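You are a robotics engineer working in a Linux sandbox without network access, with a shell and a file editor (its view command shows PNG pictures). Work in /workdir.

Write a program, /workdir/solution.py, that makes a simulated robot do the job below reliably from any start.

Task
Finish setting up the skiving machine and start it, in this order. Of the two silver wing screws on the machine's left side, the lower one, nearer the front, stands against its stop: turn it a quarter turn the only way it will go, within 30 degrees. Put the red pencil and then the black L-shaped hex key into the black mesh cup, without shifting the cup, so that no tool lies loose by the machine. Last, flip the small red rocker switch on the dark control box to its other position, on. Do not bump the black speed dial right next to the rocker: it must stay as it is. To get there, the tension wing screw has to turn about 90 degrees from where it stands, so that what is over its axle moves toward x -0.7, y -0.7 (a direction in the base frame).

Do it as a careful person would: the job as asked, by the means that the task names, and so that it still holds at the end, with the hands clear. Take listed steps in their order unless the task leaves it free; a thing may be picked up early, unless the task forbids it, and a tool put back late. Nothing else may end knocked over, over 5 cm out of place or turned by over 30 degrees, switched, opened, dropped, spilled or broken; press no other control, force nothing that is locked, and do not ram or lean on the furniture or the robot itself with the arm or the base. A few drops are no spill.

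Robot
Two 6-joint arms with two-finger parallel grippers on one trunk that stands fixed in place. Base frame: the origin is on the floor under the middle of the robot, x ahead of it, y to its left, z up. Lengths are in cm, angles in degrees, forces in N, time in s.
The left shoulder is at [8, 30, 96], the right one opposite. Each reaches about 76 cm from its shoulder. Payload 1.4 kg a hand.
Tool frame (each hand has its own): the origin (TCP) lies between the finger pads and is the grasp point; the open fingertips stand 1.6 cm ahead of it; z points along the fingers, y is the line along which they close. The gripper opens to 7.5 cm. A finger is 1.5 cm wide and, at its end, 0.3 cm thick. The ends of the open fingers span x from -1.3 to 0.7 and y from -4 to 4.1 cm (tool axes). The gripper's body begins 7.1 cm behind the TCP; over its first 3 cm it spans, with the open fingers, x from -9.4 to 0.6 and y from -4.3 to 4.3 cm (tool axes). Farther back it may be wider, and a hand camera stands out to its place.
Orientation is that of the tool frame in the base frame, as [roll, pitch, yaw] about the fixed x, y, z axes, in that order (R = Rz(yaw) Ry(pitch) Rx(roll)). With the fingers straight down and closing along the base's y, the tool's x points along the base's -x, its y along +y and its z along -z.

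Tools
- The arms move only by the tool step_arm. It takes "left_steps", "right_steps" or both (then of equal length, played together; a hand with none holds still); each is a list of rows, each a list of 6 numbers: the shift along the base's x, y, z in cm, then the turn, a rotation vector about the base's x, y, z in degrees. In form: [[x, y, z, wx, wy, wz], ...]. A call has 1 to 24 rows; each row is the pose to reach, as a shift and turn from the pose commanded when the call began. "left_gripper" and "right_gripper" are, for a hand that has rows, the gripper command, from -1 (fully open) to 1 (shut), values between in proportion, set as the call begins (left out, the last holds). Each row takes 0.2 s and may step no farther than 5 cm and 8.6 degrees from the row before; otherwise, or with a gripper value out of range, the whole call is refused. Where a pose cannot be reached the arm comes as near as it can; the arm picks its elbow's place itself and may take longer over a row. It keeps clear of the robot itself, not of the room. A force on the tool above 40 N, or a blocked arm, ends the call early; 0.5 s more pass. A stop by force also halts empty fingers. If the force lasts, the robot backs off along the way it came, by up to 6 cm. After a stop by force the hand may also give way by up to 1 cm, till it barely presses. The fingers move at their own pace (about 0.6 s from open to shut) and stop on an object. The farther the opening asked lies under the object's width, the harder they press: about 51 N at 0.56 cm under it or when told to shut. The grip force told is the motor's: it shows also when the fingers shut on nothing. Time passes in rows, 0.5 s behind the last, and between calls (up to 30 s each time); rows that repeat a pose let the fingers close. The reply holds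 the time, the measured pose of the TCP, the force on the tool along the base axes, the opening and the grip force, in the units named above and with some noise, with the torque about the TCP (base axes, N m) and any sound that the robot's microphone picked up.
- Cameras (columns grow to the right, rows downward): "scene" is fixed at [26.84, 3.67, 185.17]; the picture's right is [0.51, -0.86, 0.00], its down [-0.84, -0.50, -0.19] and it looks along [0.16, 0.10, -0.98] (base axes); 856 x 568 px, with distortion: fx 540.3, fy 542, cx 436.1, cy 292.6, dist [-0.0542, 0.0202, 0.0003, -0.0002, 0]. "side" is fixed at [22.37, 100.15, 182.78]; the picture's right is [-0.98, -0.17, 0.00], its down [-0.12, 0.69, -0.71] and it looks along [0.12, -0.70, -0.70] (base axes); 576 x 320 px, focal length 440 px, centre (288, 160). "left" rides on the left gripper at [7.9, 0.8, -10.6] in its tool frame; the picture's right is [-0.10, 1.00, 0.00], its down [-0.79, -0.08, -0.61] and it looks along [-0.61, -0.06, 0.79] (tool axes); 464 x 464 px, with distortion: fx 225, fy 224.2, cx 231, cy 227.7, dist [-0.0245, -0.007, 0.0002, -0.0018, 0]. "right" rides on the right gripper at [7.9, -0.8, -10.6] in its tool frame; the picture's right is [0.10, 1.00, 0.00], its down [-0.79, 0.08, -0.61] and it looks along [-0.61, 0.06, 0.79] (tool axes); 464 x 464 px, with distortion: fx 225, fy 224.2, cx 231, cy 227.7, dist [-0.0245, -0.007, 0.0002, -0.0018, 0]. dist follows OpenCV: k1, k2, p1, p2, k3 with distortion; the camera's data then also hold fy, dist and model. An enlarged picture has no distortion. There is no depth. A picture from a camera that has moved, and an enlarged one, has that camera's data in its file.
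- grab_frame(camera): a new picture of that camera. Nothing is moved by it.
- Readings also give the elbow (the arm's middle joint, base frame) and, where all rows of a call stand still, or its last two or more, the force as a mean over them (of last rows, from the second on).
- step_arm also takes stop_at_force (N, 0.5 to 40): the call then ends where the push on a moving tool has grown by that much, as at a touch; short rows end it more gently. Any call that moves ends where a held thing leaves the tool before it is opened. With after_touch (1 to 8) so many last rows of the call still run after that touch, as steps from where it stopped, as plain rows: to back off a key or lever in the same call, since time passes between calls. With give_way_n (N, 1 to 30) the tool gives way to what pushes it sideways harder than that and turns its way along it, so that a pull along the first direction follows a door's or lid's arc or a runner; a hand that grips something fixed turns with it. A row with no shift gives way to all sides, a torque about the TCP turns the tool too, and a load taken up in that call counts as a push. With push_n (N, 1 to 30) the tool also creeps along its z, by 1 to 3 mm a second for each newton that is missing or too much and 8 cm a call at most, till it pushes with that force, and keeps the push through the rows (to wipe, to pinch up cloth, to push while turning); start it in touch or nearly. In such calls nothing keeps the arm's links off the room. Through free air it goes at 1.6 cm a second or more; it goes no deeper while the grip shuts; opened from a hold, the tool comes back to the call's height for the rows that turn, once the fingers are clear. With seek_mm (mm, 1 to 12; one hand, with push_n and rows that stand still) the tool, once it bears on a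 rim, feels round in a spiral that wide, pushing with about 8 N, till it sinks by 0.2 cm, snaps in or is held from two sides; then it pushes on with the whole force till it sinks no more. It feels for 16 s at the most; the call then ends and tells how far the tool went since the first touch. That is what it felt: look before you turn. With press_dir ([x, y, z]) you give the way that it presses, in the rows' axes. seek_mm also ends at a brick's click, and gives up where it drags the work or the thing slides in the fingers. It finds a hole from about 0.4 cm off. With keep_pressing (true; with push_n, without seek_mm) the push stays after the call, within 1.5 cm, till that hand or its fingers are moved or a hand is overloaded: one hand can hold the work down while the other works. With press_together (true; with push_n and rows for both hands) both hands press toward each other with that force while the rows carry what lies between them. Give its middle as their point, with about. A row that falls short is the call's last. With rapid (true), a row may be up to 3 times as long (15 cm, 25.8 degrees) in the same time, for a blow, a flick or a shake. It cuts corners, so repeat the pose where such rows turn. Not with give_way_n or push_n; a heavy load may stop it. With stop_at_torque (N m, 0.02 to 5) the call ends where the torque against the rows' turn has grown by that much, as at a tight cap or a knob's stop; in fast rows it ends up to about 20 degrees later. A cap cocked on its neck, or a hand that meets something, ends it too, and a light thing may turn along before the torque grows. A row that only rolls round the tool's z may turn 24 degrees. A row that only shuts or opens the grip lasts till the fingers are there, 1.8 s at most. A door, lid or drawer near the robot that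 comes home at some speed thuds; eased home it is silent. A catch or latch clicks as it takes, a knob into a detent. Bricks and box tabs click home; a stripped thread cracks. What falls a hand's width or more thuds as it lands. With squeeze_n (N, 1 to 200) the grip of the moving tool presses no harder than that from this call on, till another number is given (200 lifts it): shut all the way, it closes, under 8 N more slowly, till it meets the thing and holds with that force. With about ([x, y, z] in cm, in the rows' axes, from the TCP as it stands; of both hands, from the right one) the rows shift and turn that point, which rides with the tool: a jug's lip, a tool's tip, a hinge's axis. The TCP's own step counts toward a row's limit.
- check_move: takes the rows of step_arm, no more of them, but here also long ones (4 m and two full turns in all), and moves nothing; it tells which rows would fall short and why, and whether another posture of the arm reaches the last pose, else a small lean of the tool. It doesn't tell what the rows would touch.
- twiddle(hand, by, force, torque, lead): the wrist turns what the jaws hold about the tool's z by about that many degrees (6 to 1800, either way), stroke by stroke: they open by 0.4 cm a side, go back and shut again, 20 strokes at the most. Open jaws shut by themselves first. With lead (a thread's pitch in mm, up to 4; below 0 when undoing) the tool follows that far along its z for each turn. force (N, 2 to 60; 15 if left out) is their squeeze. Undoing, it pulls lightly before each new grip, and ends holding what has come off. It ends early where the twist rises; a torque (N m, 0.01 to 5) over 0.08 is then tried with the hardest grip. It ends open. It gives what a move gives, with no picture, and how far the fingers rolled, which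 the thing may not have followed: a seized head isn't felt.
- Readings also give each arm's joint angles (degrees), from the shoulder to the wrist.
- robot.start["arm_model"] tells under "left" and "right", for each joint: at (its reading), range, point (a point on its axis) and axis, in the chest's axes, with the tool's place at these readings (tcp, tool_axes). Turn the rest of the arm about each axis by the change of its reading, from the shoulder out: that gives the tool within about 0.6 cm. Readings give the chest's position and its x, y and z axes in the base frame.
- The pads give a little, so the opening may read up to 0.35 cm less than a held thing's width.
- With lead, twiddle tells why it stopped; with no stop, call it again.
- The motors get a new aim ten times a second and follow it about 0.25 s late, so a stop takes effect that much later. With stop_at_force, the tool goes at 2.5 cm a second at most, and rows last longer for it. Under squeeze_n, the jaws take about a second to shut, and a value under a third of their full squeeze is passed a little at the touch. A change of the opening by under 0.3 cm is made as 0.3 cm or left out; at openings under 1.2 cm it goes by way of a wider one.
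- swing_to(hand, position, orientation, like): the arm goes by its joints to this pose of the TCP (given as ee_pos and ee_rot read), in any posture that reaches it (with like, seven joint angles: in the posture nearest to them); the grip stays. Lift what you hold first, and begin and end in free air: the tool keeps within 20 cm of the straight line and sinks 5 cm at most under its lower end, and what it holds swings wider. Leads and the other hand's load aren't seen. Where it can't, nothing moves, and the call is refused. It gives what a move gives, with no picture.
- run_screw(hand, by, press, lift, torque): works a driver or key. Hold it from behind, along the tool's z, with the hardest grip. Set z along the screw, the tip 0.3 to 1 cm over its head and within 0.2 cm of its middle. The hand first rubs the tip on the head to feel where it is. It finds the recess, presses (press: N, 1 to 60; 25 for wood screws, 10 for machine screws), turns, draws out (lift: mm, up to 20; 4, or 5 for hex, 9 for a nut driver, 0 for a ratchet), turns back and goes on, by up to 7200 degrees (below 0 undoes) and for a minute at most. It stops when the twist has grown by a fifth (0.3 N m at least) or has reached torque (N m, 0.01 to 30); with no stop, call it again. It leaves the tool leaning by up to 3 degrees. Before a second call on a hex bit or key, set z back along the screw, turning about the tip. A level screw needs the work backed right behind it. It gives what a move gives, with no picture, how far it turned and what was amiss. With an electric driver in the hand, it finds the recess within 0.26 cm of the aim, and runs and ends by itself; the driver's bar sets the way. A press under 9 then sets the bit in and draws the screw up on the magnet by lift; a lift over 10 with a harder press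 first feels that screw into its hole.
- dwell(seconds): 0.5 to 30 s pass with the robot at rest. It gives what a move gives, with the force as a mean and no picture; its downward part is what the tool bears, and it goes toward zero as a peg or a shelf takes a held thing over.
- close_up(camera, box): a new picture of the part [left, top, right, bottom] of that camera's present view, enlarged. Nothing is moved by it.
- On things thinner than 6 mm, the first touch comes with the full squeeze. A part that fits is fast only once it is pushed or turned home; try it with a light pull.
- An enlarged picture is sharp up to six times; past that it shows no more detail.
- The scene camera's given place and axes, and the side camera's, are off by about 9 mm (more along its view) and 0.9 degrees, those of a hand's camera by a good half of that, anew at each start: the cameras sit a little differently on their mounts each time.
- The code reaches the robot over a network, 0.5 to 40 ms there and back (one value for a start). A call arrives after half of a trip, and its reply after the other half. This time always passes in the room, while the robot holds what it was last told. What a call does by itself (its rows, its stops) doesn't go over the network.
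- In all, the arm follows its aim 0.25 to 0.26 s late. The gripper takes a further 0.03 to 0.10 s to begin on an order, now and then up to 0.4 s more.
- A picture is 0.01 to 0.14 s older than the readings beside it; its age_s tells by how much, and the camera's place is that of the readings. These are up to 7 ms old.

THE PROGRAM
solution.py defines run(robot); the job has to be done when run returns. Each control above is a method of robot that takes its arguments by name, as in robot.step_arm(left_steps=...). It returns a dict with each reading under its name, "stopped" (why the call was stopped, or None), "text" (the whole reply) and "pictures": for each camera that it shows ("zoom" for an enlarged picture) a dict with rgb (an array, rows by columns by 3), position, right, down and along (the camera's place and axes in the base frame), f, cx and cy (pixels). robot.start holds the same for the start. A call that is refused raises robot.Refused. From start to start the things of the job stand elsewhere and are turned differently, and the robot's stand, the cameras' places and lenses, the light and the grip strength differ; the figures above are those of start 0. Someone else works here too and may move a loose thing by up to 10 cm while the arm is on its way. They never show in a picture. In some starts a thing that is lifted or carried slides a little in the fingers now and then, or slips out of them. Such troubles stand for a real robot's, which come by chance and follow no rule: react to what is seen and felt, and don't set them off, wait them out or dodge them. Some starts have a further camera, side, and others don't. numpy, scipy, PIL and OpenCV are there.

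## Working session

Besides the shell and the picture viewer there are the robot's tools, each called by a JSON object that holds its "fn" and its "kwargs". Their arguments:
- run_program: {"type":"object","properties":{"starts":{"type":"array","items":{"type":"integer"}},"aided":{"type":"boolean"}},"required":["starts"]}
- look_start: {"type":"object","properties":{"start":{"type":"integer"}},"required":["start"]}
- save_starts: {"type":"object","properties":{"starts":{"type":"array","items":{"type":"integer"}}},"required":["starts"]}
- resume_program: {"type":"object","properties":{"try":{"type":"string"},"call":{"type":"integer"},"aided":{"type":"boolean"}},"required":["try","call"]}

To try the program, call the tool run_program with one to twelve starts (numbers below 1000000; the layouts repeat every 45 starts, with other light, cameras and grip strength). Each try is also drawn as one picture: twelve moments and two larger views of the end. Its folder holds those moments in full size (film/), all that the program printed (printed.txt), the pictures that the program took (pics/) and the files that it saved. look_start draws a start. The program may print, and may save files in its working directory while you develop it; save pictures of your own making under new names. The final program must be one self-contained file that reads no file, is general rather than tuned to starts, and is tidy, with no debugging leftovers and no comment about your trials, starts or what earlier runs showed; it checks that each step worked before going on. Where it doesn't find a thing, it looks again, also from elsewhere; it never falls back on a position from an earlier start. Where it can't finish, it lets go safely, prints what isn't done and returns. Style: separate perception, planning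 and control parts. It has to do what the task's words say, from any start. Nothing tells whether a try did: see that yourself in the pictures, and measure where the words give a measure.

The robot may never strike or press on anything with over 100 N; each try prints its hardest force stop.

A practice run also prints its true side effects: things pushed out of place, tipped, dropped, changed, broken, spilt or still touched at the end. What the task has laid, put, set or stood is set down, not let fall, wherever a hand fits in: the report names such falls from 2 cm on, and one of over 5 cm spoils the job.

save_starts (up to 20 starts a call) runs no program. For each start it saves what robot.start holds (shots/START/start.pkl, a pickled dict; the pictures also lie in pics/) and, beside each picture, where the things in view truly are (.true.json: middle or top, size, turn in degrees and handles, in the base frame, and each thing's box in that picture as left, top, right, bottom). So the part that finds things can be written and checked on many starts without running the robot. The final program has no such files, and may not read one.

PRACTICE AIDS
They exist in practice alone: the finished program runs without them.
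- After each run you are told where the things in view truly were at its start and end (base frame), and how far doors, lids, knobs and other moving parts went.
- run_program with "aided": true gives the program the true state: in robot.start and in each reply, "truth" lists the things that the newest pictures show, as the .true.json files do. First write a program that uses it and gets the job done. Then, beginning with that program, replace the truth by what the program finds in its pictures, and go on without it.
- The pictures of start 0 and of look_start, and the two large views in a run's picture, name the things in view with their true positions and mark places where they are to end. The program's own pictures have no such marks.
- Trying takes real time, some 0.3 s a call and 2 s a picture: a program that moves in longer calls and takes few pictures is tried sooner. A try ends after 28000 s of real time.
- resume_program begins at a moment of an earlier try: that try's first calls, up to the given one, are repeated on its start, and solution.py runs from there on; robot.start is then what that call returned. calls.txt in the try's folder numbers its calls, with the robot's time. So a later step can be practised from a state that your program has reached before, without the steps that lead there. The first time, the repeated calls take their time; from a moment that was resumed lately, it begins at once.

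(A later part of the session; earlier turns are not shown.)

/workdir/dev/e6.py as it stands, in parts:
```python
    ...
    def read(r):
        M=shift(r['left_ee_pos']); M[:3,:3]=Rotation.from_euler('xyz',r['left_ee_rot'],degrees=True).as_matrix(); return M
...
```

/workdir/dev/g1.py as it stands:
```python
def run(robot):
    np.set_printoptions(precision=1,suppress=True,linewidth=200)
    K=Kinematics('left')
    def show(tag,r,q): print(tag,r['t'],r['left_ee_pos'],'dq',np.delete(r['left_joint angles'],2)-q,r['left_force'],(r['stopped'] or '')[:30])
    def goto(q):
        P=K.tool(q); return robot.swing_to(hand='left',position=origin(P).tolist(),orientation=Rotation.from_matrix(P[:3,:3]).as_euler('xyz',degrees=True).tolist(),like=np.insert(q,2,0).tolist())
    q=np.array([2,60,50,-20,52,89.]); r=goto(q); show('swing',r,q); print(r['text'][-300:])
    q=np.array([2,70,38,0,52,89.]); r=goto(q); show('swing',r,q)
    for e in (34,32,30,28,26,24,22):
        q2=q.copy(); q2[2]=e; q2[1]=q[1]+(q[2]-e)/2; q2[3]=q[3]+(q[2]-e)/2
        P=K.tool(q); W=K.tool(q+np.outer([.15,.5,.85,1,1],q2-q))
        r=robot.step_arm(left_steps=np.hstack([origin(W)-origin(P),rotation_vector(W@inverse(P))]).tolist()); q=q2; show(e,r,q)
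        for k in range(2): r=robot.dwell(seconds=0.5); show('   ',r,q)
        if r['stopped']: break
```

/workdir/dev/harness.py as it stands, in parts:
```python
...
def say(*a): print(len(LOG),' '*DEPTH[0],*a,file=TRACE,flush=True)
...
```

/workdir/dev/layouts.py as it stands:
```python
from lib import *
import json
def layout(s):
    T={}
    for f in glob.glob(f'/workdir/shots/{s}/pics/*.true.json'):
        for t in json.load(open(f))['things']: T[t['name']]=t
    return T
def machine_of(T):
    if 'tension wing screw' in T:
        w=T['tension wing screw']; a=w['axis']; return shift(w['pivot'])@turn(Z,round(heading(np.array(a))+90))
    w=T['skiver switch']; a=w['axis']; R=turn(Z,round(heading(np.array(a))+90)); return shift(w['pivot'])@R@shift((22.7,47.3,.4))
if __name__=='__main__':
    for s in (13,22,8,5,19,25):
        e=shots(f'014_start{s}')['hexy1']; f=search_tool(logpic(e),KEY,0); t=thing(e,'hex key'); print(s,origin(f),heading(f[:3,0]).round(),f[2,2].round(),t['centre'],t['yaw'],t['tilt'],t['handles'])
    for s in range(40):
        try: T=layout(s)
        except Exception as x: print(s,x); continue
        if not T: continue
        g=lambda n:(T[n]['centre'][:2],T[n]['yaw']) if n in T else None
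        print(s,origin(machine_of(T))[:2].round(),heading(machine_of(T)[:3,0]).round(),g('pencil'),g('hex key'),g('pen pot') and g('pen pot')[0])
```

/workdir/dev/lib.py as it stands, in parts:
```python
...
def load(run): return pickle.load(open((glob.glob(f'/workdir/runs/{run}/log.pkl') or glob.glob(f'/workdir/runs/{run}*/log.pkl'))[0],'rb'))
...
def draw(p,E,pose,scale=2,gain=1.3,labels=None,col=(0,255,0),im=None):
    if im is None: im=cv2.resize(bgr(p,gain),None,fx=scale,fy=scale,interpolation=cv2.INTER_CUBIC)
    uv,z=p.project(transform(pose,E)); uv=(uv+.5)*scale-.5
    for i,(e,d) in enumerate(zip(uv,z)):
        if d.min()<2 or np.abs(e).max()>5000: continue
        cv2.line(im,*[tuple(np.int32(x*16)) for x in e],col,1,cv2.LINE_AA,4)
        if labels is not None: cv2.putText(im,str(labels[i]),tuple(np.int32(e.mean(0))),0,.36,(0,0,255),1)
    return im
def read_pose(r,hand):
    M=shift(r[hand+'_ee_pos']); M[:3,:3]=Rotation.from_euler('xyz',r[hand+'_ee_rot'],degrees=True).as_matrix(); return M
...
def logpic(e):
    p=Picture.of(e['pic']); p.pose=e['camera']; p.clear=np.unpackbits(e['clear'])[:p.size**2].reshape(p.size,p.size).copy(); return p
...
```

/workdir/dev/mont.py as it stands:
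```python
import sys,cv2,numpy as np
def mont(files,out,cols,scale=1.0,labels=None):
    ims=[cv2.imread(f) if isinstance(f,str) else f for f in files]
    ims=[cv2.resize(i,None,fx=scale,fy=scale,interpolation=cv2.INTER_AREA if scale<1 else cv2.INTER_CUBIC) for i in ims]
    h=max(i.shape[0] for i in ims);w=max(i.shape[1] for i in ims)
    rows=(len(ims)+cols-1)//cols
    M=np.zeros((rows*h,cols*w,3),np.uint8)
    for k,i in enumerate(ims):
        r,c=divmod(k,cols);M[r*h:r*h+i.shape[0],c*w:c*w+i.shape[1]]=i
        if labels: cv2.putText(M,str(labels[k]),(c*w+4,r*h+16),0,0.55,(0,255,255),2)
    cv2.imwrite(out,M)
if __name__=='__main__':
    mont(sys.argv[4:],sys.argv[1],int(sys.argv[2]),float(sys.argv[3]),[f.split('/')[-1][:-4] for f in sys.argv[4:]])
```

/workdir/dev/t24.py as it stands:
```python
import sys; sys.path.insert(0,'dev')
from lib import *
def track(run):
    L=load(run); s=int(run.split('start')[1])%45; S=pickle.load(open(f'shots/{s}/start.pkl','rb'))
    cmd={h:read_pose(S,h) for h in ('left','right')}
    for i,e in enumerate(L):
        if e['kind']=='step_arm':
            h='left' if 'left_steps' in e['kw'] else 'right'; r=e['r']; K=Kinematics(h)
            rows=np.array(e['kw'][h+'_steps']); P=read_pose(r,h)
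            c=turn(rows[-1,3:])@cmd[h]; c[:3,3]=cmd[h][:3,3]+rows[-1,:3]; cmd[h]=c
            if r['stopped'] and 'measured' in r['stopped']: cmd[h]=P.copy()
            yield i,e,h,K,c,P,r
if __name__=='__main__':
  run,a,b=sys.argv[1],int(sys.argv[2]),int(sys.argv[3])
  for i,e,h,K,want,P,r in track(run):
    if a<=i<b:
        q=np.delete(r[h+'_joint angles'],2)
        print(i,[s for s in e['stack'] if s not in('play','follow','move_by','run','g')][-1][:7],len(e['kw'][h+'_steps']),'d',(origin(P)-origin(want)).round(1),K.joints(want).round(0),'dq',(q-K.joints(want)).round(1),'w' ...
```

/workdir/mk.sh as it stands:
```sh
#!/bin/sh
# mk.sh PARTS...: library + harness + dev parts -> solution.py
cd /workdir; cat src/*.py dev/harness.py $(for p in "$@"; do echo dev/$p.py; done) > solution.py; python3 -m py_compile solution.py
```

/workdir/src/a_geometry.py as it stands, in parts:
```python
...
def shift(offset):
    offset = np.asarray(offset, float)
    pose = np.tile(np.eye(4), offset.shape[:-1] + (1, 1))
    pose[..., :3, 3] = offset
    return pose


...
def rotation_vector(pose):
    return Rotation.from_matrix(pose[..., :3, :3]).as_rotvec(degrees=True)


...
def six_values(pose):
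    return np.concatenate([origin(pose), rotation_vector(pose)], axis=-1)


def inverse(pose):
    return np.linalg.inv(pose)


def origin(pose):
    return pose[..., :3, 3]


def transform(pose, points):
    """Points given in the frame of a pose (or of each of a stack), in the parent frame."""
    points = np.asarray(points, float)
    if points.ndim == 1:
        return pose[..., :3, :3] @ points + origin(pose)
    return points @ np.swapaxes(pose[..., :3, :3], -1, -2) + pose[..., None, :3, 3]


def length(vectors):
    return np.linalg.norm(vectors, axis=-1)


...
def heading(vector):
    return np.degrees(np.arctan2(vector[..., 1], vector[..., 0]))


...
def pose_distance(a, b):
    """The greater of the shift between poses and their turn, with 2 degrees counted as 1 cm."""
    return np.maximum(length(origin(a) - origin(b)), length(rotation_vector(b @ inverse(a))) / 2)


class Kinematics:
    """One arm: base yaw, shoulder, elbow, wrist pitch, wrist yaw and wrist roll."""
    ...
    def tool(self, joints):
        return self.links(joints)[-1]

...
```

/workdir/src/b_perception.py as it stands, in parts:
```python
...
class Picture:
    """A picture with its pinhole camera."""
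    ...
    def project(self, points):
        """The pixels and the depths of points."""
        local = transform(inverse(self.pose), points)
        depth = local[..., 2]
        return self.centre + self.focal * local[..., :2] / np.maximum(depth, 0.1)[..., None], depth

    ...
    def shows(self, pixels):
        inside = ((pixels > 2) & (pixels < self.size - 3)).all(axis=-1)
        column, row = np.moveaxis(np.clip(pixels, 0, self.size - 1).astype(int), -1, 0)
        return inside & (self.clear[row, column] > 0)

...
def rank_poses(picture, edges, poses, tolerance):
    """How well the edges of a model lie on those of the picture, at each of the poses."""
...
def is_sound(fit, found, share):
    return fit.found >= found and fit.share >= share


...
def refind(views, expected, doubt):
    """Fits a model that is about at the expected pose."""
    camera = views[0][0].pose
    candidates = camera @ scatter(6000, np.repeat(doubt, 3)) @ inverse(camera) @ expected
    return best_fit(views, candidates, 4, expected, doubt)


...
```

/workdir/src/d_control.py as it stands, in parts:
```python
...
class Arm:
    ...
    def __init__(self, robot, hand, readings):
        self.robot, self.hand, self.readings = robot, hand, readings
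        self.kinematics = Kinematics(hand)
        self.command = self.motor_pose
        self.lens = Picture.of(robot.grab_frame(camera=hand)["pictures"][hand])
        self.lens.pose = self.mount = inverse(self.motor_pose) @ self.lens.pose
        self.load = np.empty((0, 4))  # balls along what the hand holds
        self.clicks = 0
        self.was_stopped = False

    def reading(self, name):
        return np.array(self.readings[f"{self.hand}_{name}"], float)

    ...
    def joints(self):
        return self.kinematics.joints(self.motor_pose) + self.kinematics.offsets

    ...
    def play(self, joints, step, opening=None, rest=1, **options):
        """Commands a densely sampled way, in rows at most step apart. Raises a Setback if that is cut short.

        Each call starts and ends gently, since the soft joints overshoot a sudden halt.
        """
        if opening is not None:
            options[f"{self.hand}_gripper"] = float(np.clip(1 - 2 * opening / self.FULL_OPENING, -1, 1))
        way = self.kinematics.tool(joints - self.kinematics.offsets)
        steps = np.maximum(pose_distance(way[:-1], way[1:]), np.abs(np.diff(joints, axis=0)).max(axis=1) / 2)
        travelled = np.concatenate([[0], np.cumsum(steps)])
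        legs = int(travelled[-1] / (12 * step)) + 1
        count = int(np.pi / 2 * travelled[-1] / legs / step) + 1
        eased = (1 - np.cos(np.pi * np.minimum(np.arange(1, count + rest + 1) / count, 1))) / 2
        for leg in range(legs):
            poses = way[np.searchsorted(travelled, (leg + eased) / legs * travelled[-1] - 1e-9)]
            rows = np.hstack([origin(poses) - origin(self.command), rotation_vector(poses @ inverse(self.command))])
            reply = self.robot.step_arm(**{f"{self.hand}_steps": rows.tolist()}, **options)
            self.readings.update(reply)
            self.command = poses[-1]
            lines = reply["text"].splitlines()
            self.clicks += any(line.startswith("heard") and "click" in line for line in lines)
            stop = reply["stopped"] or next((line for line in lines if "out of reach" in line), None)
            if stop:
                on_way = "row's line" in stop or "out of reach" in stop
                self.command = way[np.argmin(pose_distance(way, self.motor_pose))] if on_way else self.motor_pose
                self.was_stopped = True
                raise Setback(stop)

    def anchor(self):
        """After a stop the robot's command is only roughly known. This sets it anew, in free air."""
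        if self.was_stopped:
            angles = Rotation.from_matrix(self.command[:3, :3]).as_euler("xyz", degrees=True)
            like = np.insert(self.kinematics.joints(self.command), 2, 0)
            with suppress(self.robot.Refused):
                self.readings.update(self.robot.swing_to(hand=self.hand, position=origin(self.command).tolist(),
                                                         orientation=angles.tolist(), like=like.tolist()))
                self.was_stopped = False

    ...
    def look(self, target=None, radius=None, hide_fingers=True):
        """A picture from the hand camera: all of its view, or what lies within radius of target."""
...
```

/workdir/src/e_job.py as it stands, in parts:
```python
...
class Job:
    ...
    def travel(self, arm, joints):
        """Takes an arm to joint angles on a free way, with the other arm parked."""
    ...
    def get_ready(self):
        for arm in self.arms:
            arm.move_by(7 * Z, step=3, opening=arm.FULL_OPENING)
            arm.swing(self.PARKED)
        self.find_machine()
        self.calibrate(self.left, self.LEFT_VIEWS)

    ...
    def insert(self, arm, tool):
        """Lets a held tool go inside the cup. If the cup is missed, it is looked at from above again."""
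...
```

```bash
cd /workdir && python3 - <<'EOF'
import sys; sys.path.insert(0,'/workdir/dev')
from lib import *
L=load('019_start0'); K=Kinematics('right')
for i in (95,117,157,168,171,175,177,218):
    e=L[i]
    if 'pic' not in e: continue
    M=read_pose(e['read'],'right'); q=np.delete(e['read']['right_joint angles'],2)
    print(i,'rep',q,'ik',K.joints(M).round(1),'fk-err',six_values(K.tool(q)@inverse(M)@shift(origin(M)))-[*origin(M),0,0,0],'off',(K.joints(e['tool'])-K.joints(M)).round(1))
    p=logpic(e); cup=shift((60.5,-8,78.4))
    best=None
    for j in range(6):
        for d in np.arange(-14,14.1,1):
            dq=np.zeros(6); dq[j]=d
            cam=K.tool(K.joints(e['tool'])+dq)@inverse(e['tool'])@e['camera']
            pose=e['camera']@inverse(cam)@cup
            s=rank_poses(p,CUP_RINGS,pose[None],4)[0]
            if best is None or s>best[0]: best=(round(float(s),2),j,d)
    print('    best single joint',best)
EOF
```

```text
95 rep [ 4.7 51.2 44.  69.2 69.7 68.7] ik [ 4.7 51.3 43.8 69.3 69.7 68.7] fk-err [-0.04  0.03 -0.03  0.02  0.04  0.06] off [ 1.7 -1.2  1.  -6.6 -0.4 -1.3]
    best single joint (3.46, 5, np.float64(-1.0))
117 rep [ 4.9 52.  44.  68.5 69.4 70.5] ik [ 4.9 52.  44.  68.5 69.4 70.5] fk-err [-0.04  0.02 -0.02 -0.01  0.06  0.05] off [ 1.7 -1.2  1.  -6.6 -0.4 -1.3]
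    best single joint (3.58, 5, np.float64(-1.0))
157 rep [ 4.8 54.7 35.9 73.7 69.5 66. ] ik [ 4.8 54.5 36.3 73.5 69.5 66. ] fk-err [ 0.03 -0.01 -0.    0.    0.02 -0.  ] off [ 1.7 -1.2  1.  -6.6 -0.4 -1.3]
    best single joint (2.76, 2, np.float64(-3.0))
168 rep [ 30.1  61.   25.7  82.1 100.5 -39.2] ik [ 30.1  61.   25.6  82.1 100.5 -39.2] fk-err [-0.01 -0.04 -0.02 -0.03  0.06 -0.04] off [ 1.7 -1.2  1.  -6.6 -0.4 -1.3]
    best single joint (3.32, 2, np.float64(-9.0))
171 rep [ 25.8  49.3  43.7  74.   95.5 -27.9] ik [ 25.8  49.5  43.4  74.2  95.5 -27.8] fk-err [-0.01 -0.05  0.02 -0.02 -0.06  0.02] off [ 1.7 -1.2  1.  -6.6 -0.4 -1.3]
    best single joint (4.13, 2, np.float64(4.0))
175 rep [ 22.8  50.   44.   78.7  87.1 -66.7] ik [ 22.8  50.   44.   78.7  87.  -66.6] fk-err [ 0.01 -0.02 -0.05 -0.07  0.02  0.06] off [ 1.7 -1.2  1.  -6.6 -0.4 -1.3]
    best single joint (3.09, 5, np.float64(1.0))
177 rep [ 23.4  47.7  47.8  71.9  85.6 -90.1] ik [ 23.4  47.6  47.9  71.8  85.7 -90.1] fk-err [-0.01 -0.01 -0.01  0.04  0.08 -0.04] off [ 1.7 -1.2  1.  -6.6 -0.4 -1.3]
    best single joint (3.47, 5, np.float64(1.0))
218 rep [ 35.5  48.2  51.6  66.2 110.9 -65.4] ik [ 35.6  48.3  51.6  66.2 111.  -65.4] fk-err [ 0.01 -0.03  0.02  0.04  0.02  0.  ] off [ 1.7 -1.2  1.  -6.6 -0.4 -1.3]
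    best single joint (3.2, 4, np.float64(-2.0))
```

```bash
cd /workdir && python3 - <<'EOF'
import sys; sys.path.insert(0,'/workdir/dev')
from lib import *
from t24 import track
T={i:(e,w) for i,e,h,K,w,P,r in track('019_start0')}
rows=T[167][0]['kw']['right_steps']; w=T[167][1]
open('dev/g1.py','w').write(f'''
import time
rows={rows}
W=np.array({w.tolist()})
def run(robot):
    np.set_printoptions(precision=1,suppress=True,linewidth=200)
    K=Kinematics('right')
    def show(tag,r): print(tag,r['t'],r['right_ee_pos'],r['right_joint angles'],r['right_force'],(r['stopped'] or '')[:30])
    def film(n):
        for k in range(n):
            p=robot.grab_frame(camera='right')['pictures']['right']; print('   ',np.array(p['position']),np.degrees(np.arcsin(p['along'][2])).round(1)); time.sleep(.1)
    r=robot.step_arm(right_steps=rows); show('a',r); film(9)
    for k in range(3): show('d',robot.dwell(seconds=.5))
    print('want',origin(W),K.joints(W))
    r=robot.swing_to(hand='right',position=origin(W).tolist(),orientation=Rotation.from_matrix(W[:3,:3]).as_euler('xyz',degrees=True).tolist(),like=np.insert(K.joints(W),2,0).tolist()); show('swing',r)
    for k in range(2): show('d',robot.dwell(seconds=.5))
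''')
print(np.array(rows))
EOF
cat src/a_geometry.py dev/g1.py > solution.py; sed -n 165,170p runs/019_start0/calls.txt
```

```text
[[  0.29   0.45  -0.33  -0.37   0.32   1.08]
 [  1.04   1.7   -1.27  -1.4    1.16   4.04]
 [  2.08   3.74  -2.79  -3.03   2.44   8.68]
 [  3.13   6.37  -4.75  -5.05   3.94  14.39]
 [  3.97   9.34  -6.99  -7.29   5.47  20.59]
 [  4.47  12.35  -9.29  -9.55   6.9   26.72]
 [  4.64  15.07 -11.41 -11.59   8.1   32.17]
 [  4.59  17.21 -13.13 -13.22   9.01  36.46]
 [  4.47  18.58 -14.26 -14.29   9.57  39.23]
 [  4.42  19.02 -14.62 -14.63   9.74  40.11]
 [  4.42  19.02 -14.62 -14.63   9.74  40.11]]
165 305.7 s close_up
166 310.6 s step_arm
167 313.3 s step_arm
168 316.0 s step_arm
169 316.0 s close_up
170 318.0 s step_arm
```

{"fn": "resume_program", "kwargs": {"try": "019_start0", "call": 167, "aided": true}}

```text
start 0: the program ran to its end; ended at 323 s after 16 calls; force stops 0; side effects: none; picture: runs/022_start0/film.png
truly, at the start (base frame, cm): tension wing screw middle [57.5, 49.8, 83.3], turned to -180.0 degrees (shut -180.0, open 180.0); pencil middle [30.2, 19.0, 78.4], turned -52.0 degrees; pen pot middle [58.3, -9.8, 82.9], turned 157.0 degrees; hex key middle [38.7, 3.9, 78.2], turned 4.0 degrees; skiver switch middle [74.6, 0.6, 83.1], turned to 9.0 degrees (shut 9.0, open -9.0); speed dial middle [78.1, -3.1, 83.4], turned to -45.0 degrees (shut -45.0, open 45.0); chestnut trial strip middle [37.8, 34.3, 78.1], turned -49.0 degrees; tan leather offcut middle [42.9, 25.9, 78.1], turned -15.0 degrees; roller tilt knob middle [48.5, 37.6, 82.9], turned to 0.0 degrees (shut -180.0, open 180.0); brown leather middle [53.6, 35.3, 87.9], turned to 0.6 degrees (shut 0.0, open 80.0); small knurled knob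 middle [54.2, 33.5, 83.9], turned to 0.0 degrees (shut -180.0, open 180.0); tan leather pocket middle [55.6, 37.3, 89.2], turned -45.0 degrees; tan leather pocket middle [29.3, 40.7, 78.4], turned -41.0 degrees; brown leather middle [27.3, 38.3, 78.4], turned to -0.0 degrees (shut 0.0, open 80.0); brown leather middle [31.3, 42.9, 78.4], turned to -0.0 degrees (shut 0.0, open 80.0); brown leather middle [57.5, 39.2, 90.4], turned to -0.5 degrees (shut 0.0, open 80.0)
truly, at the end (base frame, cm): tension wing screw middle [57.5, 49.8, 83.3], turned to -93.7 degrees (shut -180.0, open 180.0); pencil middle [58.2, -11.4, 85.6], turned -88.0 degrees; pen pot middle [58.3, -9.8, 82.9], turned 157.0 degrees; hex key middle [38.7, 3.9, 78.2], turned 4.0 degrees; skiver switch middle [74.6, 0.6, 83.1], turned to 9.0 degrees (shut 9.0, open -9.0); speed dial middle [78.1, -3.1, 83.4], turned to -45.0 degrees (shut -45.0, open 45.0); chestnut leather offcut middle [63.7, 7.1, 78.1], turned -95.0 degrees; foot lift lever middle [57.7, 37.5, 103.7], turned to -0.0 degrees (shut 0.0, open 60.0); thickness dial middle [65.8, 40.0, 108.0], turned to 0.0 degrees (shut -60.0, open 120.0); spindle feed knob middle [64.5, 21.4, 80.8], turned to 0.0 degrees (shut -180.0, open 180.0); tan leather pocket middle [55.6, 37.3, 89.2], turned -45.0 degrees; brown leather middle [53.6, 35.3, 87.9], turned to 0.6 degrees (shut 0.0, open 80.0); brown leather middle [57.5, 39.2, 90.4], turned to -0.5 degrees (shut 0.0, open 80.0); presser foot middle [62.5, 38.1, 95.3], slid to 0.06 (shut 0.0, open 0.8); wide knurled knob middle [60.8, 25.7, 81.3], turned to 0.0 degrees (shut -180.0, open 180.0); tan leather offcut middle [42.9, 25.9, 78.1], turned -15.0 degrees
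truly, parts that move: tension wing screw turns from -180 (shut) to 180 (open) degrees: -180 at the start, -180 to -93.7 on the way, -93.7 at the end; skiver switch turns from 9 (shut) to -9 (open) degrees: 9 at the start, 9 to 9 on the way, 9 at the end; speed dial turns from -45 (shut) to 45 (open) degrees: -45 at the start, -45 to -45 on the way, -45 at the end; roller tilt knob turns from -180 (shut) to 180 (open) degrees: 0 at the start, 0 to 0 on the way, 0 at the end; brown leather turns from 0 (shut) to 80 (open) degrees: 0.6 at the start, 0.6 to 0.6 on the way, 0.6 at the end; small knurled knob turns from -180 (shut) to 180 (open) degrees: 0 at the start, 0 to 0 on the way, 0 at the end; brown leather turns from 0 (shut) to 80 (open) degrees: -0 at the start, -0 to -0 on the way, -0 at the end; brown leather turns from 0 (shut) to 80 (open) degrees: -0 at the start, -0 to -0 on the way, -0 at the end
a 316.0 [52.68, -9.56, 93.82] [30.0, 59.0, 0.0, 27.1, 80.7, 100.2, -39.3] [5.8, 2.6, 2.9] 
    [ 47.7 -16.8 103.8] -47.0
    [ 47.7 -16.8 103.8] -46.9
    [ 47.7 -16.8 103.8] -46.8
    [ 47.7 -16.7 103.8] -46.8
    [ 47.8 -16.7 103.7] -46.7
    [ 47.7 -16.7 103.7] -47.0
    [ 47.7 -16.7 103.7] -47.0
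    [ 47.7 -16.7 103.7] -46.9
    [ 47.7 -16.7 103.7] -46.9
d 318.1 [52.68, -9.55, 93.49] [30.1, 59.4, 0.0, 27.1, 80.7, 100.2, -39.3] [5.5, 2.3, 3.8] 
d 319.1 [52.68, -9.55, 93.49] [30.1, 59.3, 0.0, 27.2, 80.7, 100.2, -39.3] [4.9, 2.8, 2.3] 
d 320.1 [52.67, -9.55, 93.48] [30.1, 59.3, 0.0, 27.2, 80.7, 100.2, -39.3] [4.7, 1.8, 2.0] 
want [52.1 -9.6 93.8] [ 30.6  54.4  36.1  76.1 100.8 -39.7]
swing 320.9 [52.4, -9.49, 93.88] [30.3, 54.2, 0.0, 36.3, 75.3, 100.2, -39.4] [7.3, 3.5, 2.1] 
d 321.9 [52.05, -9.69, 94.01] [30.3, 53.3, 0.0, 37.5, 75.3, 100.2, -39.4] [-11.4, -7.2, -4.4] 
d 322.9 [52.18, -9.61, 94.22] [30.3, 53.3, 0.0, 37.1, 75.3, 100.2, -39.4] [-10.2, -6.3, -4.6]
```

```bash
cd /workdir && ls runs/022_start0/pics | tail -22 | head -30; python3 - <<'EOF'
import sys; sys.path.insert(0,'/workdir/dev')
from lib import *
import json
fs=sorted(glob.glob('runs/022_start0/pics/*right.png'))[-9:]
L=load('019_start0'); e=L[168]; ims=[]
P0=Picture.of(e['pic']).pose; corr=inverse(P0)@e['camera']
for f in (fs[0],fs[1],fs[-1]):
    j=json.load(open(f.replace('.png','.json'))); j['rgb']=cv2.imread(f)[...,::-1]
    p=Picture.of(j); p.pose=p.pose@corr
    ims.append(draw(p,CUP_RINGS[:48:2],shift((60.5,-8,78.4)),scale=1))
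ims.append(draw(logpic(e),CUP_RINGS[:48:2],shift((60.5,-8,78.4)),scale=1))
mont(ims,'v/a.png',4,.8,list('abcd'))
EOF
```

```text
202_right.json
202_right.png
203_right.json
203_right.png
204_right.json
204_right.png
205_right.json
205_right.png
206_right.json
206_right.png
207_right.json
207_right.png
208_right.json
208_right.png
209_right.json
209_right.png
210_right.json
210_right.png
```

View /workdir/v/a.png

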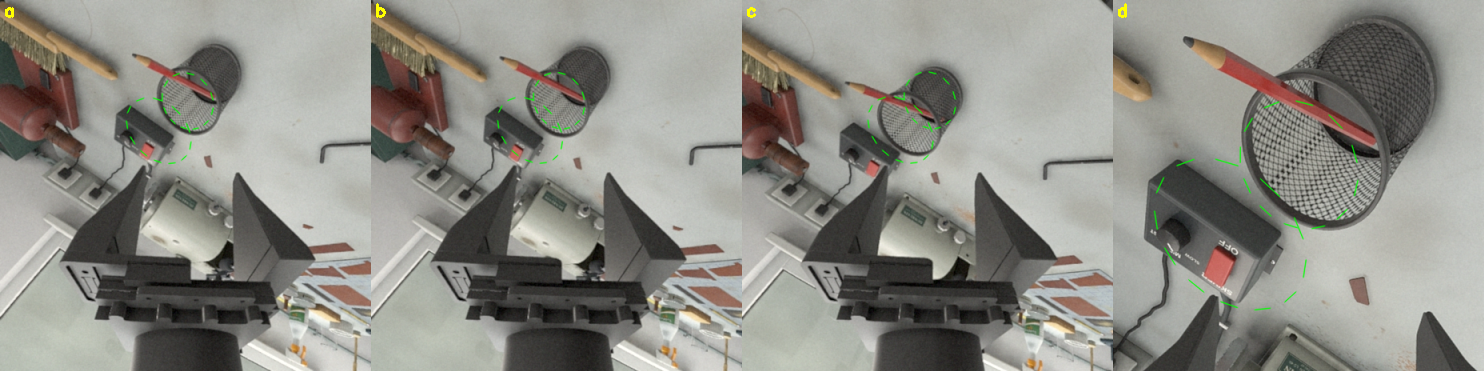

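```bash
cd /workdir && tail -18 runs/022_start0/calls.txt | head -12; python3 - <<'EOF'
import sys; sys.path.insert(0,'/workdir/dev')
from lib import *
import json
fs=sorted(glob.glob('runs/022_start0/pics/*right.png'))[-9:]
L=load('019_start0'); e=L[168]; K=Kinematics('right')
P0=Picture.of(e['pic']).pose; corr=inverse(P0)@e['camera']; mount=inverse(e['tool'])@e['camera']
for f in fs:
    j=json.load(open(f.replace('.png','.json'))); j['rgb']=cv2.imread(f)[...,::-1]
    p=Picture.of(j); p.pose=p.pose@corr; q=K.joints(p.pose@inverse(mount))
    d=np.arange(-16,16.1,.5); cams=K.tool(q+np.outer(d,np.eye(6)[2]))@mount
    s=rank_poses(p,CUP_RINGS,p.pose@inverse(cams)@shift((60.5,-8,78.4)),3)
    print(f[-13:],j.get('age_s'),d[s.argmax()],s.max().round(2))
EOF
```

```text
166 310.6 s step_arm
167 313.3 s step_arm
168 316.0 s step_arm
169 316.0 s grab_frame
170 316.1 s grab_frame
171 316.3 s grab_frame
172 316.4 s grab_frame
173 316.5 s grab_frame
174 316.6 s grab_frame
175 316.7 s grab_frame
176 316.8 s grab_frame
177 317.0 s grab_frame
202_right.png 0.087 -7.0 4.62
203_right.png 0.084 -6.5 4.61
204_right.png 0.082 -5.5 4.59
205_right.png 0.092 -5.0 4.13
206_right.png 0.069 -5.0 4.38
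207_right.png 0.066 -4.0 4.49
208_right.png 0.076 -3.0 4.1
209_right.png 0.086 -2.5 4.39
210_right.png 0.073 -2.0 4.1
```

```bash
cd /workdir && sed -i 's/self.was_stopped = False\n\n    def reading/X/' src/d_control.py && python3 - <<'EOF'
s=open('/workdir/src/d_control.py').read()
s=s.replace("self.was_stopped = False\n\n    def reading","self.is_anchored = False\n\n    def reading").replace("self.was_stopped = True","self.is_anchored = False").replace("if self.was_stopped:","if not self.is_anchored:").replace("self.was_stopped = False","self.is_anchored = True")
s=s.replace('''"""After a stop the robot's command is only roughly known. This sets it anew, in free air."""''','''"""At first and after a stop the robot's command is only roughly known. This sets it anew, in free air."""''')
open('/workdir/src/d_control.py','w').write(s)
EOF
cat > dev/g2.py <<'EOF'
def main(robot):
    J=Job(robot); J.get_ready()
    for arm in J.arms:
        K=arm.kinematics; yaw=-K.side*heading(transform(J.machine,MACHINE_MIDDLE)-K.base)
        far=length((transform(J.machine,MACHINE_MIDDLE)-K.base)[:2])
        for e,sh in ((50,40),(40,45),(35,48),(30,50),(26,52)):
            sh-=max(0,72-far)*1.6
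            J.travel(arm,J.PARKED)
            q=np.array([yaw,sh,e,min(140-sh-e,76),90,0])+K.offsets
            J.travel(arm,q); fits=[]
            for wait in (0,0.6,1.2):
                time.sleep(wait); p=arm.look(); fits.append(p)
            fits=[refind([(p,MACHINE_EDGES)],J.machine,(2,4)) for p in fits]
            c=origin(J.machine)
            say(arm.hand,e,arm.reading('joint angles')[3],[f.found for f in fits],*[np.r_[transform(f.pose,MACHINE_MIDDLE)-transform(J.machine,MACHINE_MIDDLE),rotation_vector(f.pose@inverse(J.machine))].round(1) for f in fits])
EOF
./mk.sh g2
```

```text
(no output)
```

{"fn": "run_program", "kwargs": {"starts": [0,19], "aided": true}}

```text
start 0: the program ran to its end; ended at 143 s after 79 calls; force stops 0; side effects: none; picture: runs/023_start0/film.png
truly, at the start (base frame, cm): tension wing screw middle [57.5, 49.8, 83.3], turned to -180.0 degrees (shut -180.0, open 180.0); pencil middle [30.2, 19.0, 78.4], turned -52.0 degrees; pen pot middle [58.3, -9.8, 82.9], turned 157.0 degrees; hex key middle [38.7, 3.9, 78.2], turned 4.0 degrees; skiver switch middle [74.6, 0.6, 83.1], turned to 9.0 degrees (shut 9.0, open -9.0); speed dial middle [78.1, -3.1, 83.4], turned to -45.0 degrees (shut -45.0, open 45.0); chestnut trial strip middle [37.8, 34.3, 78.1], turned -49.0 degrees; tan leather offcut middle [42.9, 25.9, 78.1], turned -15.0 degrees; roller tilt knob middle [48.5, 37.6, 82.9], turned to 0.0 degrees (shut -180.0, open 180.0); brown leather middle [53.6, 35.3, 87.9], turned to 0.6 degrees (shut 0.0, open 80.0); small knurled knob middle [54.2, 33.5, 83.9], turned to 0.0 degrees (shut -180.0, open 180.0); tan leather pocket middle [55.6, 37.3, 89.2], turned -45.0 degrees; tan leather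 pocket middle [29.3, 40.7, 78.4], turned -41.0 degrees; brown leather middle [27.3, 38.3, 78.4], turned to -0.0 degrees (shut 0.0, open 80.0); brown leather middle [31.3, 42.9, 78.4], turned to -0.0 degrees (shut 0.0, open 80.0); brown leather middle [57.5, 39.2, 90.4], turned to -0.5 degrees (shut 0.0, open 80.0)
truly, at the end (base frame, cm): tension wing screw middle [57.5, 49.8, 83.3], turned to -180.0 degrees (shut -180.0, open 180.0); pencil middle [30.2, 19.0, 78.4], turned -52.0 degrees; pen pot middle [58.3, -9.8, 82.9], turned 157.0 degrees; hex key middle [38.7, 3.9, 78.2], turned 4.0 degrees; skiver switch middle [74.6, 0.6, 83.1], turned to 9.0 degrees (shut 9.0, open -9.0); speed dial middle [78.1, -3.1, 83.4], turned to -45.0 degrees (shut -45.0, open 45.0); tan leather offcut middle [42.9, 25.9, 78.1], turned -15.0 degrees; foot lift lever middle [57.7, 37.5, 103.7], turned to -0.0 degrees (shut 0.0, open 60.0); brown leather middle [53.6, 35.3, 87.9], turned to 0.6 degrees (shut 0.0, open 80.0); small knurled knob middle [54.2, 33.5, 83.9], turned to 0.0 degrees (shut -180.0, open 180.0); tan leather pocket middle [55.6, 37.3, 89.2], turned -45.0 degrees; wide knurled knob middle [60.8, 25.7, 81.3], turned to 0.0 degrees (shut -180.0, open 180.0); roller tilt knob middle [48.5, 37.6, 82.9], turned to 0.0 degrees (shut -180.0, open 180.0); brown leather middle [57.5, 39.2, 90.4], turned to -0.5 degrees (shut 0.0, open 80.0); chestnut trial strip middle [37.8, 34.3, 78.1], turned -49.0 degrees; spindle feed knob middle [64.5, 21.4, 80.8], turned to 0.0 degrees (shut -180.0, open 180.0)
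truly, parts that move: tension wing screw turns from -180 (shut) to 180 (open) degrees: -180 at the start, -180 to -180 on the way, -180 at the end; skiver switch turns from 9 (shut) to -9 (open) degrees: 9 at the start, 9 to 9 on the way, 9 at the end; speed dial turns from -45 (shut) to 45 (open) degrees: -45 at the start, -45 to -45 on the way, -45 at the end; roller tilt knob turns from -180 (shut) to 180 (open) degrees: 0 at the start, 0 to 0 on the way, 0 at the end; brown leather turns from 0 (shut) to 80 (open) degrees: 0.6 at the start, 0.6 to 0.6 on the way, 0.6 at the end; small knurled knob turns from -180 (shut) to 180 (open) degrees: 0 at the start, 0 to 0 on the way, 0 at the end; brown leather turns from 0 (shut) to 80 (open) degrees: -0 at the start, -0 to -0 on the way, -0 at the end; brown leather turns from 0 (shut) to 80 (open) degrees: -0 at the start, -0 to -0 on the way, -0 at the end

start 19: the program ran to its end; ended at 182 s after 83 calls; force stops 0; side effects: none; picture: runs/023_start19/film.png
truly, at the start (base frame, cm): tension wing screw middle [75.9, 9.5, 83.3], turned to -180.0 degrees (shut -180.0, open 180.0); pencil middle [29.1, 6.0, 78.4], turned 93.0 degrees; pen pot middle [30.6, -22.3, 82.9], turned -29.0 degrees; hex key middle [21.4, -10.8, 78.2], turned 40.0 degrees; skiver switch middle [53.2, -37.3, 83.1], turned to 9.0 degrees (shut 9.0, open -9.0); speed dial middle [53.0, -42.4, 83.4], turned to -45.0 degrees (shut -45.0, open 45.0); brown leather middle [46.4, 22.8, 78.4], turned to -0.0 degrees (shut 0.0, open 80.0); tan leather pocket middle [49.5, 23.0, 78.4], turned -86.0 degrees; chestnut leather offcut middle [51.4, -25.0, 78.1], turned -140.0 degrees; brown leather middle [52.5, 23.2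, 78.4], turned to -0.0 degrees (shut 0.0, open 80.0); brown leather middle [56.5, 23.9, 78.4], turned to -0.0 degrees (shut 0.0, open 80.0); chestnut leather pocket middle [59.5, 23.5, 78.4], turned -97.0 degrees; chestnut trial strip middle [51.0, 12.5, 78.1], turned -94.0 degrees; brown leather middle [62.5, 23.1, 78.4], turned to -0.0 degrees (shut 0.0, open 80.0); gridded work mat middle [59.5, 43.5, 78.1], turned -90.0 degrees; spindle feed knob middle [60.8, -15.5, 80.8], turned to 0.0 degrees (shut -180.0, open 180.0)
truly, at the end (base frame, cm): tension wing screw middle [75.9, 9.5, 83.3], turned to -180.0 degrees (shut -180.0, open 180.0); pencil middle [29.1, 6.0, 78.4], turned 93.0 degrees; pen pot middle [30.6, -22.3, 82.9], turned -29.0 degrees; hex key middle [21.4, -10.8, 78.2], turned 40.0 degrees; skiver switch middle [53.2, -37.3, 83.1], turned to 9.0 degrees (shut 9.0, open -9.0); speed dial middle [53.0, -42.4, 83.4], turned to -45.0 degrees (shut -45.0, open 45.0); foot lift lever middle [67.3, 0.7, 103.7], turned to -0.0 degrees (shut 0.0, open 60.0); presser foot middle [71.1, -2.3, 95.3], slid to 0.06 (shut 0.0, open 0.8); thickness dial middle [74.8, -3.2, 108.0], turned to 0.0 degrees (shut -60.0, open 120.0); tan leather pocket middle [65.7, 2.0, 89.2], turned -90.0 degrees; brown leather middle [62.9, 2.0, 87.9], turned to 0.6 degrees (shut 0.0, open 80.0); brown leather middle [68.4, 2.0, 90.4], turned to -0.5 degrees (shut 0.0, open 80.0); emery roller middle [69.8, -1.5, 88.7], turned to 0.0 degrees (shut 0.0, open 360.0); small knurled knob middle [62.0, 0.4, 83.9], turned to 0.0 degrees (shut -180.0, open 180.0); bare spindle middle [70.0, -7.0, 84.6], turned to 0.0 degrees (shut 0.0, open 360.0); wide knurled knob middle [61.2, -9.8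, 81.3], turned to 0.0 degrees (shut -180.0, open 180.0)
truly, parts that move: tension wing screw turns from -180 (shut) to 180 (open) degrees: -180 at the start, -180 to -180 on the way, -180 at the end; skiver switch turns from 9 (shut) to -9 (open) degrees: 9 at the start, 9 to 9 on the way, 9 at the end; speed dial turns from -45 (shut) to 45 (open) degrees: -45 at the start, -45 to -45 on the way, -45 at the end; brown leather turns from 0 (shut) to 80 (open) degrees: -0 at the start, -0 to -0 on the way, -0 at the end; brown leather turns from 0 (shut) to 80 (open) degrees: -0 at the start, -0 to -0 on the way, -0 at the end; brown leather turns from 0 (shut) to 80 (open) degrees: -0 at the start, -0 to -0 on the way, -0 at the end; brown leather turns from 0 (shut) to 80 (open) degrees: -0 at the start, -0 to -0 on the way, -0 at the end; spindle feed knob turns from -180 (shut) to 180 (open) degrees: 0 at the start, 0 to 0 on the way, 0 at the end
```

```bash
cd /workdir && cat runs/023_*/trace.txt
```

```text
23  left 50 50.7 [123, 127, 124] [ 0.  -0.3 -0.2 -0.1  0.1 -0.1] [-0.  -0.3 -0.2 -0.1  0.1 -0.1] [-0.  -0.3 -0.2 -0.1  0.1 -0.1]
28  left 40 39.4 [125, 124, 124] [ 0.  -0.3 -0.2 -0.1  0.1 -0.1] [-0.  -0.3 -0.2 -0.1  0.1 -0.1] [-0.  -0.3 -0.2 -0.1  0.1 -0.1]
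33  left 35 34.4 [121, 121, 123] [ 0.  -0.4 -0.2 -0.1  0.1 -0.2] [ 0.  -0.4 -0.2 -0.1  0.1 -0.2] [-0.  -0.4 -0.1 -0.1  0.1 -0.2]
38  left 30 30.5 [110, 110, 109] [ 0.  -0.4 -0.2 -0.1  0.1 -0.1] [ 0.  -0.4 -0.2 -0.2  0.1 -0.1] [ 0.  -0.4 -0.2 -0.2  0.1 -0.1]
43  left 26 26.0 [103, 105, 105] [ 0.  -0.4 -0.2 -0.2  0.1 -0.1] [-0.  -0.4 -0.1 -0.2  0.1 -0. ] [-0.  -0.4 -0.1 -0.2  0.1 -0.1]
51  right 50 50.4 [95, 95, 101] [-0.1 -2.4 -4.9 -3.9  3.9 -1.7] [-0.1 -2.4 -4.9 -3.8  3.9 -1.7] [-0.1 -2.4 -4.9 -3.9  4.  -1.7]
58  right 40 40.5 [96, 98, 96] [-0.1 -2.3 -4.7 -3.8  3.9 -1.6] [-0.1 -2.3 -4.7 -3.8  4.  -1.6] [-0.1 -2.3 -4.7 -3.8  4.  -1.6]
65  right 35 35.7 [104, 104, 99] [ 0.1 -2.2 -4.6 -3.9  3.9 -1.7] [ 0.1 -2.2 -4.6 -3.9  3.8 -1.7] [ 0.1 -2.2 -4.6 -3.9  4.  -1.7]
72  right 30 31.5 [102, 100, 103] [ 0.2 -2.1 -4.5 -3.8  3.8 -1.8] [ 0.2 -2.1 -4.5 -3.8  3.8 -1.8] [ 0.2 -2.1 -4.5 -3.8  3.8 -1.7]
79  right 26 24.0 [106, 101, 99] [-0.3 -2.6 -6.  -5.1  5.  -1.6] [ 0.5 -1.7 -3.8 -3.4  3.5 -1.7] [ 0.5 -1.7 -3.8 -3.3  3.4 -1.8]
79  END cpu 23 t None
27  left 50 50.7 [116, 119, 119] [-0.1 -0.1  0.  -0.1 -0.2 -0.2] [-0.1 -0.1  0.  -0.1 -0.2 -0.2] [-0.1 -0.1  0.  -0.1 -0.1 -0.2]
34  left 40 42.4 [128, 125, 122] [ 0.  -0.2  0.1 -0.1 -0.2 -0.1] [ 0.  -0.2  0.1 -0.1 -0.3 -0.1] [ 0.  -0.2  0.1 -0.2 -0.3 -0.2]
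41  left 35 36.5 [128, 124, 126] [ 0.2 -0.3  0.3 -0.2 -0.4 -0.1] [ 0.1 -0.2  0.2 -0.1 -0.4 -0.1] [ 0.1 -0.2  0.2 -0.2 -0.3 -0.2]
48  left 30 30.7 [127, 131, 131] [ 0.6 -0.6  1.1 -0.6 -1.  -0.2] [ 0.2 -0.3 -0.2  0.1  0.2 -0.2] [ 0.2 -0.3 -0.2  0.2  0.3 -0.2]
55  left 26 31.0 [121, 123, 123] [ 0.4 -0.4  0.4 -0.2 -0.4 -0.2] [ 0.3 -0.4  0.3 -0.1 -0.3 -0.2] [ 0.3 -0.3  0.3 -0.1 -0.2 -0.2]
63  right 50 50.4 [134, 135, 133] [ 1.7 -1.  -0.2  0.1 -0.4 -0.5] [ 1.7 -1.  -0.2  0.1 -0.4 -0.5] [ 1.7 -1.  -0.2  0.1 -0.5 -0.5]
68  right 40 40.1 [119, 121, 122] [ 1.7 -1.  -0.2  0.1 -0.4 -0.5] [ 1.7 -1.  -0.2  0.1 -0.5 -0.5] [ 1.7 -1.  -0.2  0.1 -0.5 -0.5]
73  right 35 36.7 [126, 123, 123] [ 1.7 -1.  -0.2  0.2 -0.5 -0.4] [ 1.7 -1.  -0.2  0.2 -0.5 -0.4] [ 1.7 -1.  -0.2  0.2 -0.5 -0.5]
78  right 30 29.2 [119, 120, 119] [ 1.7 -1.  -0.2  0.2 -0.5 -0.4] [ 1.7 -1.  -0.2  0.1 -0.4 -0.4] [ 1.7 -1.  -0.2  0.1 -0.4 -0.4]
83  right 26 27.3 [114, 114, 116] [ 1.7 -1.  -0.2  0.2 -0.5 -0.3] [ 1.6 -1.  -0.2  0.2 -0.5 -0.3] [ 1.7 -1.  -0.2  0.2 -0.5 -0.3]
83  END cpu 46 t None
```

```bash
cd /workdir && cat > dev/t29.py <<'EOF'
import sys; sys.path.insert(0,'dev')
from layouts import *
out={}
for run in sys.argv[1:]:
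    L=load(run); s=int(run.split('start')[1]); M=machine_of(layout(s%45)); rows=[]; last=None
    mounts={}
    for e in L:
        if 'tool' in e: mounts[e['kw']['camera']]=inverse(e['tool'])@e['camera']
    for i,e in enumerate(L):
        if 'tool' not in e or e['machine'] is None or not e.get('read') or 'sight_fingers' in e['stack']: continue
        h=e['kw']['camera']; P=read_pose(e['read'],h)
        if last is not None and pose_distance(last,P)<1: continue
        p=logpic(e)
        if p.shows(p.project(transform(e['machine'],MACHINE_EDGES[:,0]))[0]).mean()<.3: continue
        f=refind([(p,MACHINE_EDGES)],e['machine'],(1.5,3))
        if not is_sound(f,80,.5): continue
        last=P; T=M@inverse(f.pose)@e['camera']@inverse(mounts[h])
        rows.append((h,P,T,f.covariance,inverse(e['camera'])@f.pose))
        D=inverse(P)@T; q=Kinematics(h).joints(P)
        print(run[4:],i,h[0],q.round().astype(int),'base',(origin(T)-origin(P)).round(1),rotation_vector(T@inverse(P)).round(1),'tool',six_values(D).round(1))
    out[run]=(rows,mounts,M)
pickle.dump(out,open('dev/err.pkl','wb'))
EOF
python3 dev/t29.py 019_start0 019_start13 019_start7 018_start19 018_start22 018_start6 014_start5 014_start8 014_start25 016_start3 > v/err.txt; grep "start0\|start13" v/err.txt
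```

```text
start0 11 l [ 15   4  77  68 115  13] base [-0.7 -0.2  0.1] [ 1.4 -1.4 -0.2] tool [ 0.5 -0.  -0.5 -1.  -1.6  0.5]
start0 15 l [-24   3 108  27  73 -17] base [-0.6  0.  -0.1] [ 1.  -1.  -0.2] tool [ 0.5  0.  -0.4 -0.6 -1.   0.8]
start0 18 l [-37  35  93  21  34 -77] base [-0.3 -0.1 -0.2] [ 1.  -1.  -0.2] tool [ 0.2 -0.4 -0.1 -0.6 -0.1  1.3]
start0 25 l [-36  35 113 -15  63  98] base [-0.5 -0.1 -0.1] [ 0.9 -0.8  0.3] tool [-0.1  0.4 -0.3  1.1 -0.2  0.5]
start0 28 l [-34  40 109 -16  64  98] base [-0.4 -0.1 -0.1] [ 0.8 -0.7 -0. ] tool [-0.1  0.3 -0.3  0.8 -0.1  0.6]
start0 55 l [-37  32 102  11  35 -82] base [-0.4  0.1 -0.2] [ 1.  -1.   0.3] tool [ 0.2 -0.3 -0.3 -0.9  0.2  1.1]
start0 62 r [ 27  19  47  66  71 -95] base [-1.6  0.   2.3] [ 3.2 -6.7  0.6] tool [-1.5 -0.9 -2.2  6.8  0.2 -2.9]
start0 66 r [  53   60   32   44  104 -106] base [-2.3  0.6  2. ] [ 4.7 -4.7  0.7] tool [-1.4 -1.1 -2.6  6.4  2.   0.5]
start0 70 r [  22   52   46   40   48 -101] base [-2.   0.1  2. ] [ 2.6 -7.   0.5] tool [-2.4 -0.5 -1.4  5.1  0.9 -5.5]
start13 21 l [18 36 38 67 78 33] base [-0.9  0.3  0.6] [ 0.1 -4.7 -2.7] tool [ 0.5  0.  -1.   2.5 -2.8  3.9]
start13 25 l [ 12  51  37  54  70 -28] base [-0.7  0.1  0.7] [ 0.1 -4.8 -2.9] tool [-0.1 -0.4 -0.9 -0.8 -3.5  4.4]
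start13 29 l [   3   75   38   25   32 -107] base [-1.   0.1  1.2] [-0.1 -6.2 -2. ] tool [-1.2  0.5 -0.9 -2.1 -0.6  6.1]
start13 36 l [  7  71  62 -20  70  95] base [-1.4  0.4  0.9] [ 1.8 -4.9 -1.8] tool [ 0.4 -0.3 -1.7  3.3  1.1  4.3]
start13 57 l [   3   76   35   28   32 -104] base [-1.   0.1  1.2] [-0.  -6.3 -2. ] tool [-1.2  0.3 -0.9 -2.1 -0.6  6.2]
start13 64 l [  7  71  62 -21  70  95] base [-1.5 -0.   1. ] [ 1.8 -4.9 -2.3] tool [ 0.8 -0.3 -1.6  3.2  1.5  4.4]
start13 67 l [  7  79  48 -15  71  95] base [-1.5  0.3  1. ] [ 1.7 -4.9 -2. ] tool [ 0.5 -0.3 -1.7  3.4  1.3  4.2]
start13 95 l [   3   76   34   28   31 -105] base [-0.9  0.5  1.2] [ 0.1 -6.3 -1.4] tool [-1.   0.3 -1.2 -2.3 -0.1  6. ]
start13 102 l [  7  70  62 -21  70  95] base [-1.5 -0.   1. ] [ 1.8 -5.  -2.3] tool [ 0.8 -0.3 -1.6  3.3  1.5  4.5]
start13 105 l [  7  78  49 -15  71  95] base [-1.5  0.3  1. ] [ 1.6 -4.8 -2. ] tool [ 0.5 -0.3 -1.7  3.3  1.4  4.2]
start13 123 l [   3   75   38   24   31 -105] base [-0.9  0.5  1.2] [-0.  -6.3 -1.5] tool [-1.   0.4 -1.2 -2.3 -0.3  6.1]
start13 130 r [ 31 -21  82  73 107 -53] base [-0.9  0.2  0.4] [-0.9 -2.  -0.2] tool [-0.2  0.4 -0.9  2.   0.2 -0.7]
start13 134 r [ 39  28  76  43 122 -64] base [-0.6  0.5  0.5] [-1.5 -1.6 -0.2] tool [-0.4  0.  -0.9  1.5  1.4 -0.7]
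start13 138 r [ -6   3  95  43  56 -54] base [-0.5  0.1  0.2] [-1.9 -1.6 -0. ] tool [-0.1  0.4 -0.4  1.5  0.6 -1.9]
start13 225 l [ 25  48  58  57  64 103] base [-0.8  0.1  0.5] [-1.8 -5.  -2.7] tool [ 0.4  0.7 -0.5  3.4  1.1  4.7]Traceback (most recent call last):
  File "/workdir/dev/t29.py", line 10, in <module>
    if 'tool' not in e or e['machine'] is None or not e.get('read') or 'sight_fingers' in e['stack']: continue
                          ~^^^^^^^^^^^
KeyError: 'machine'
```

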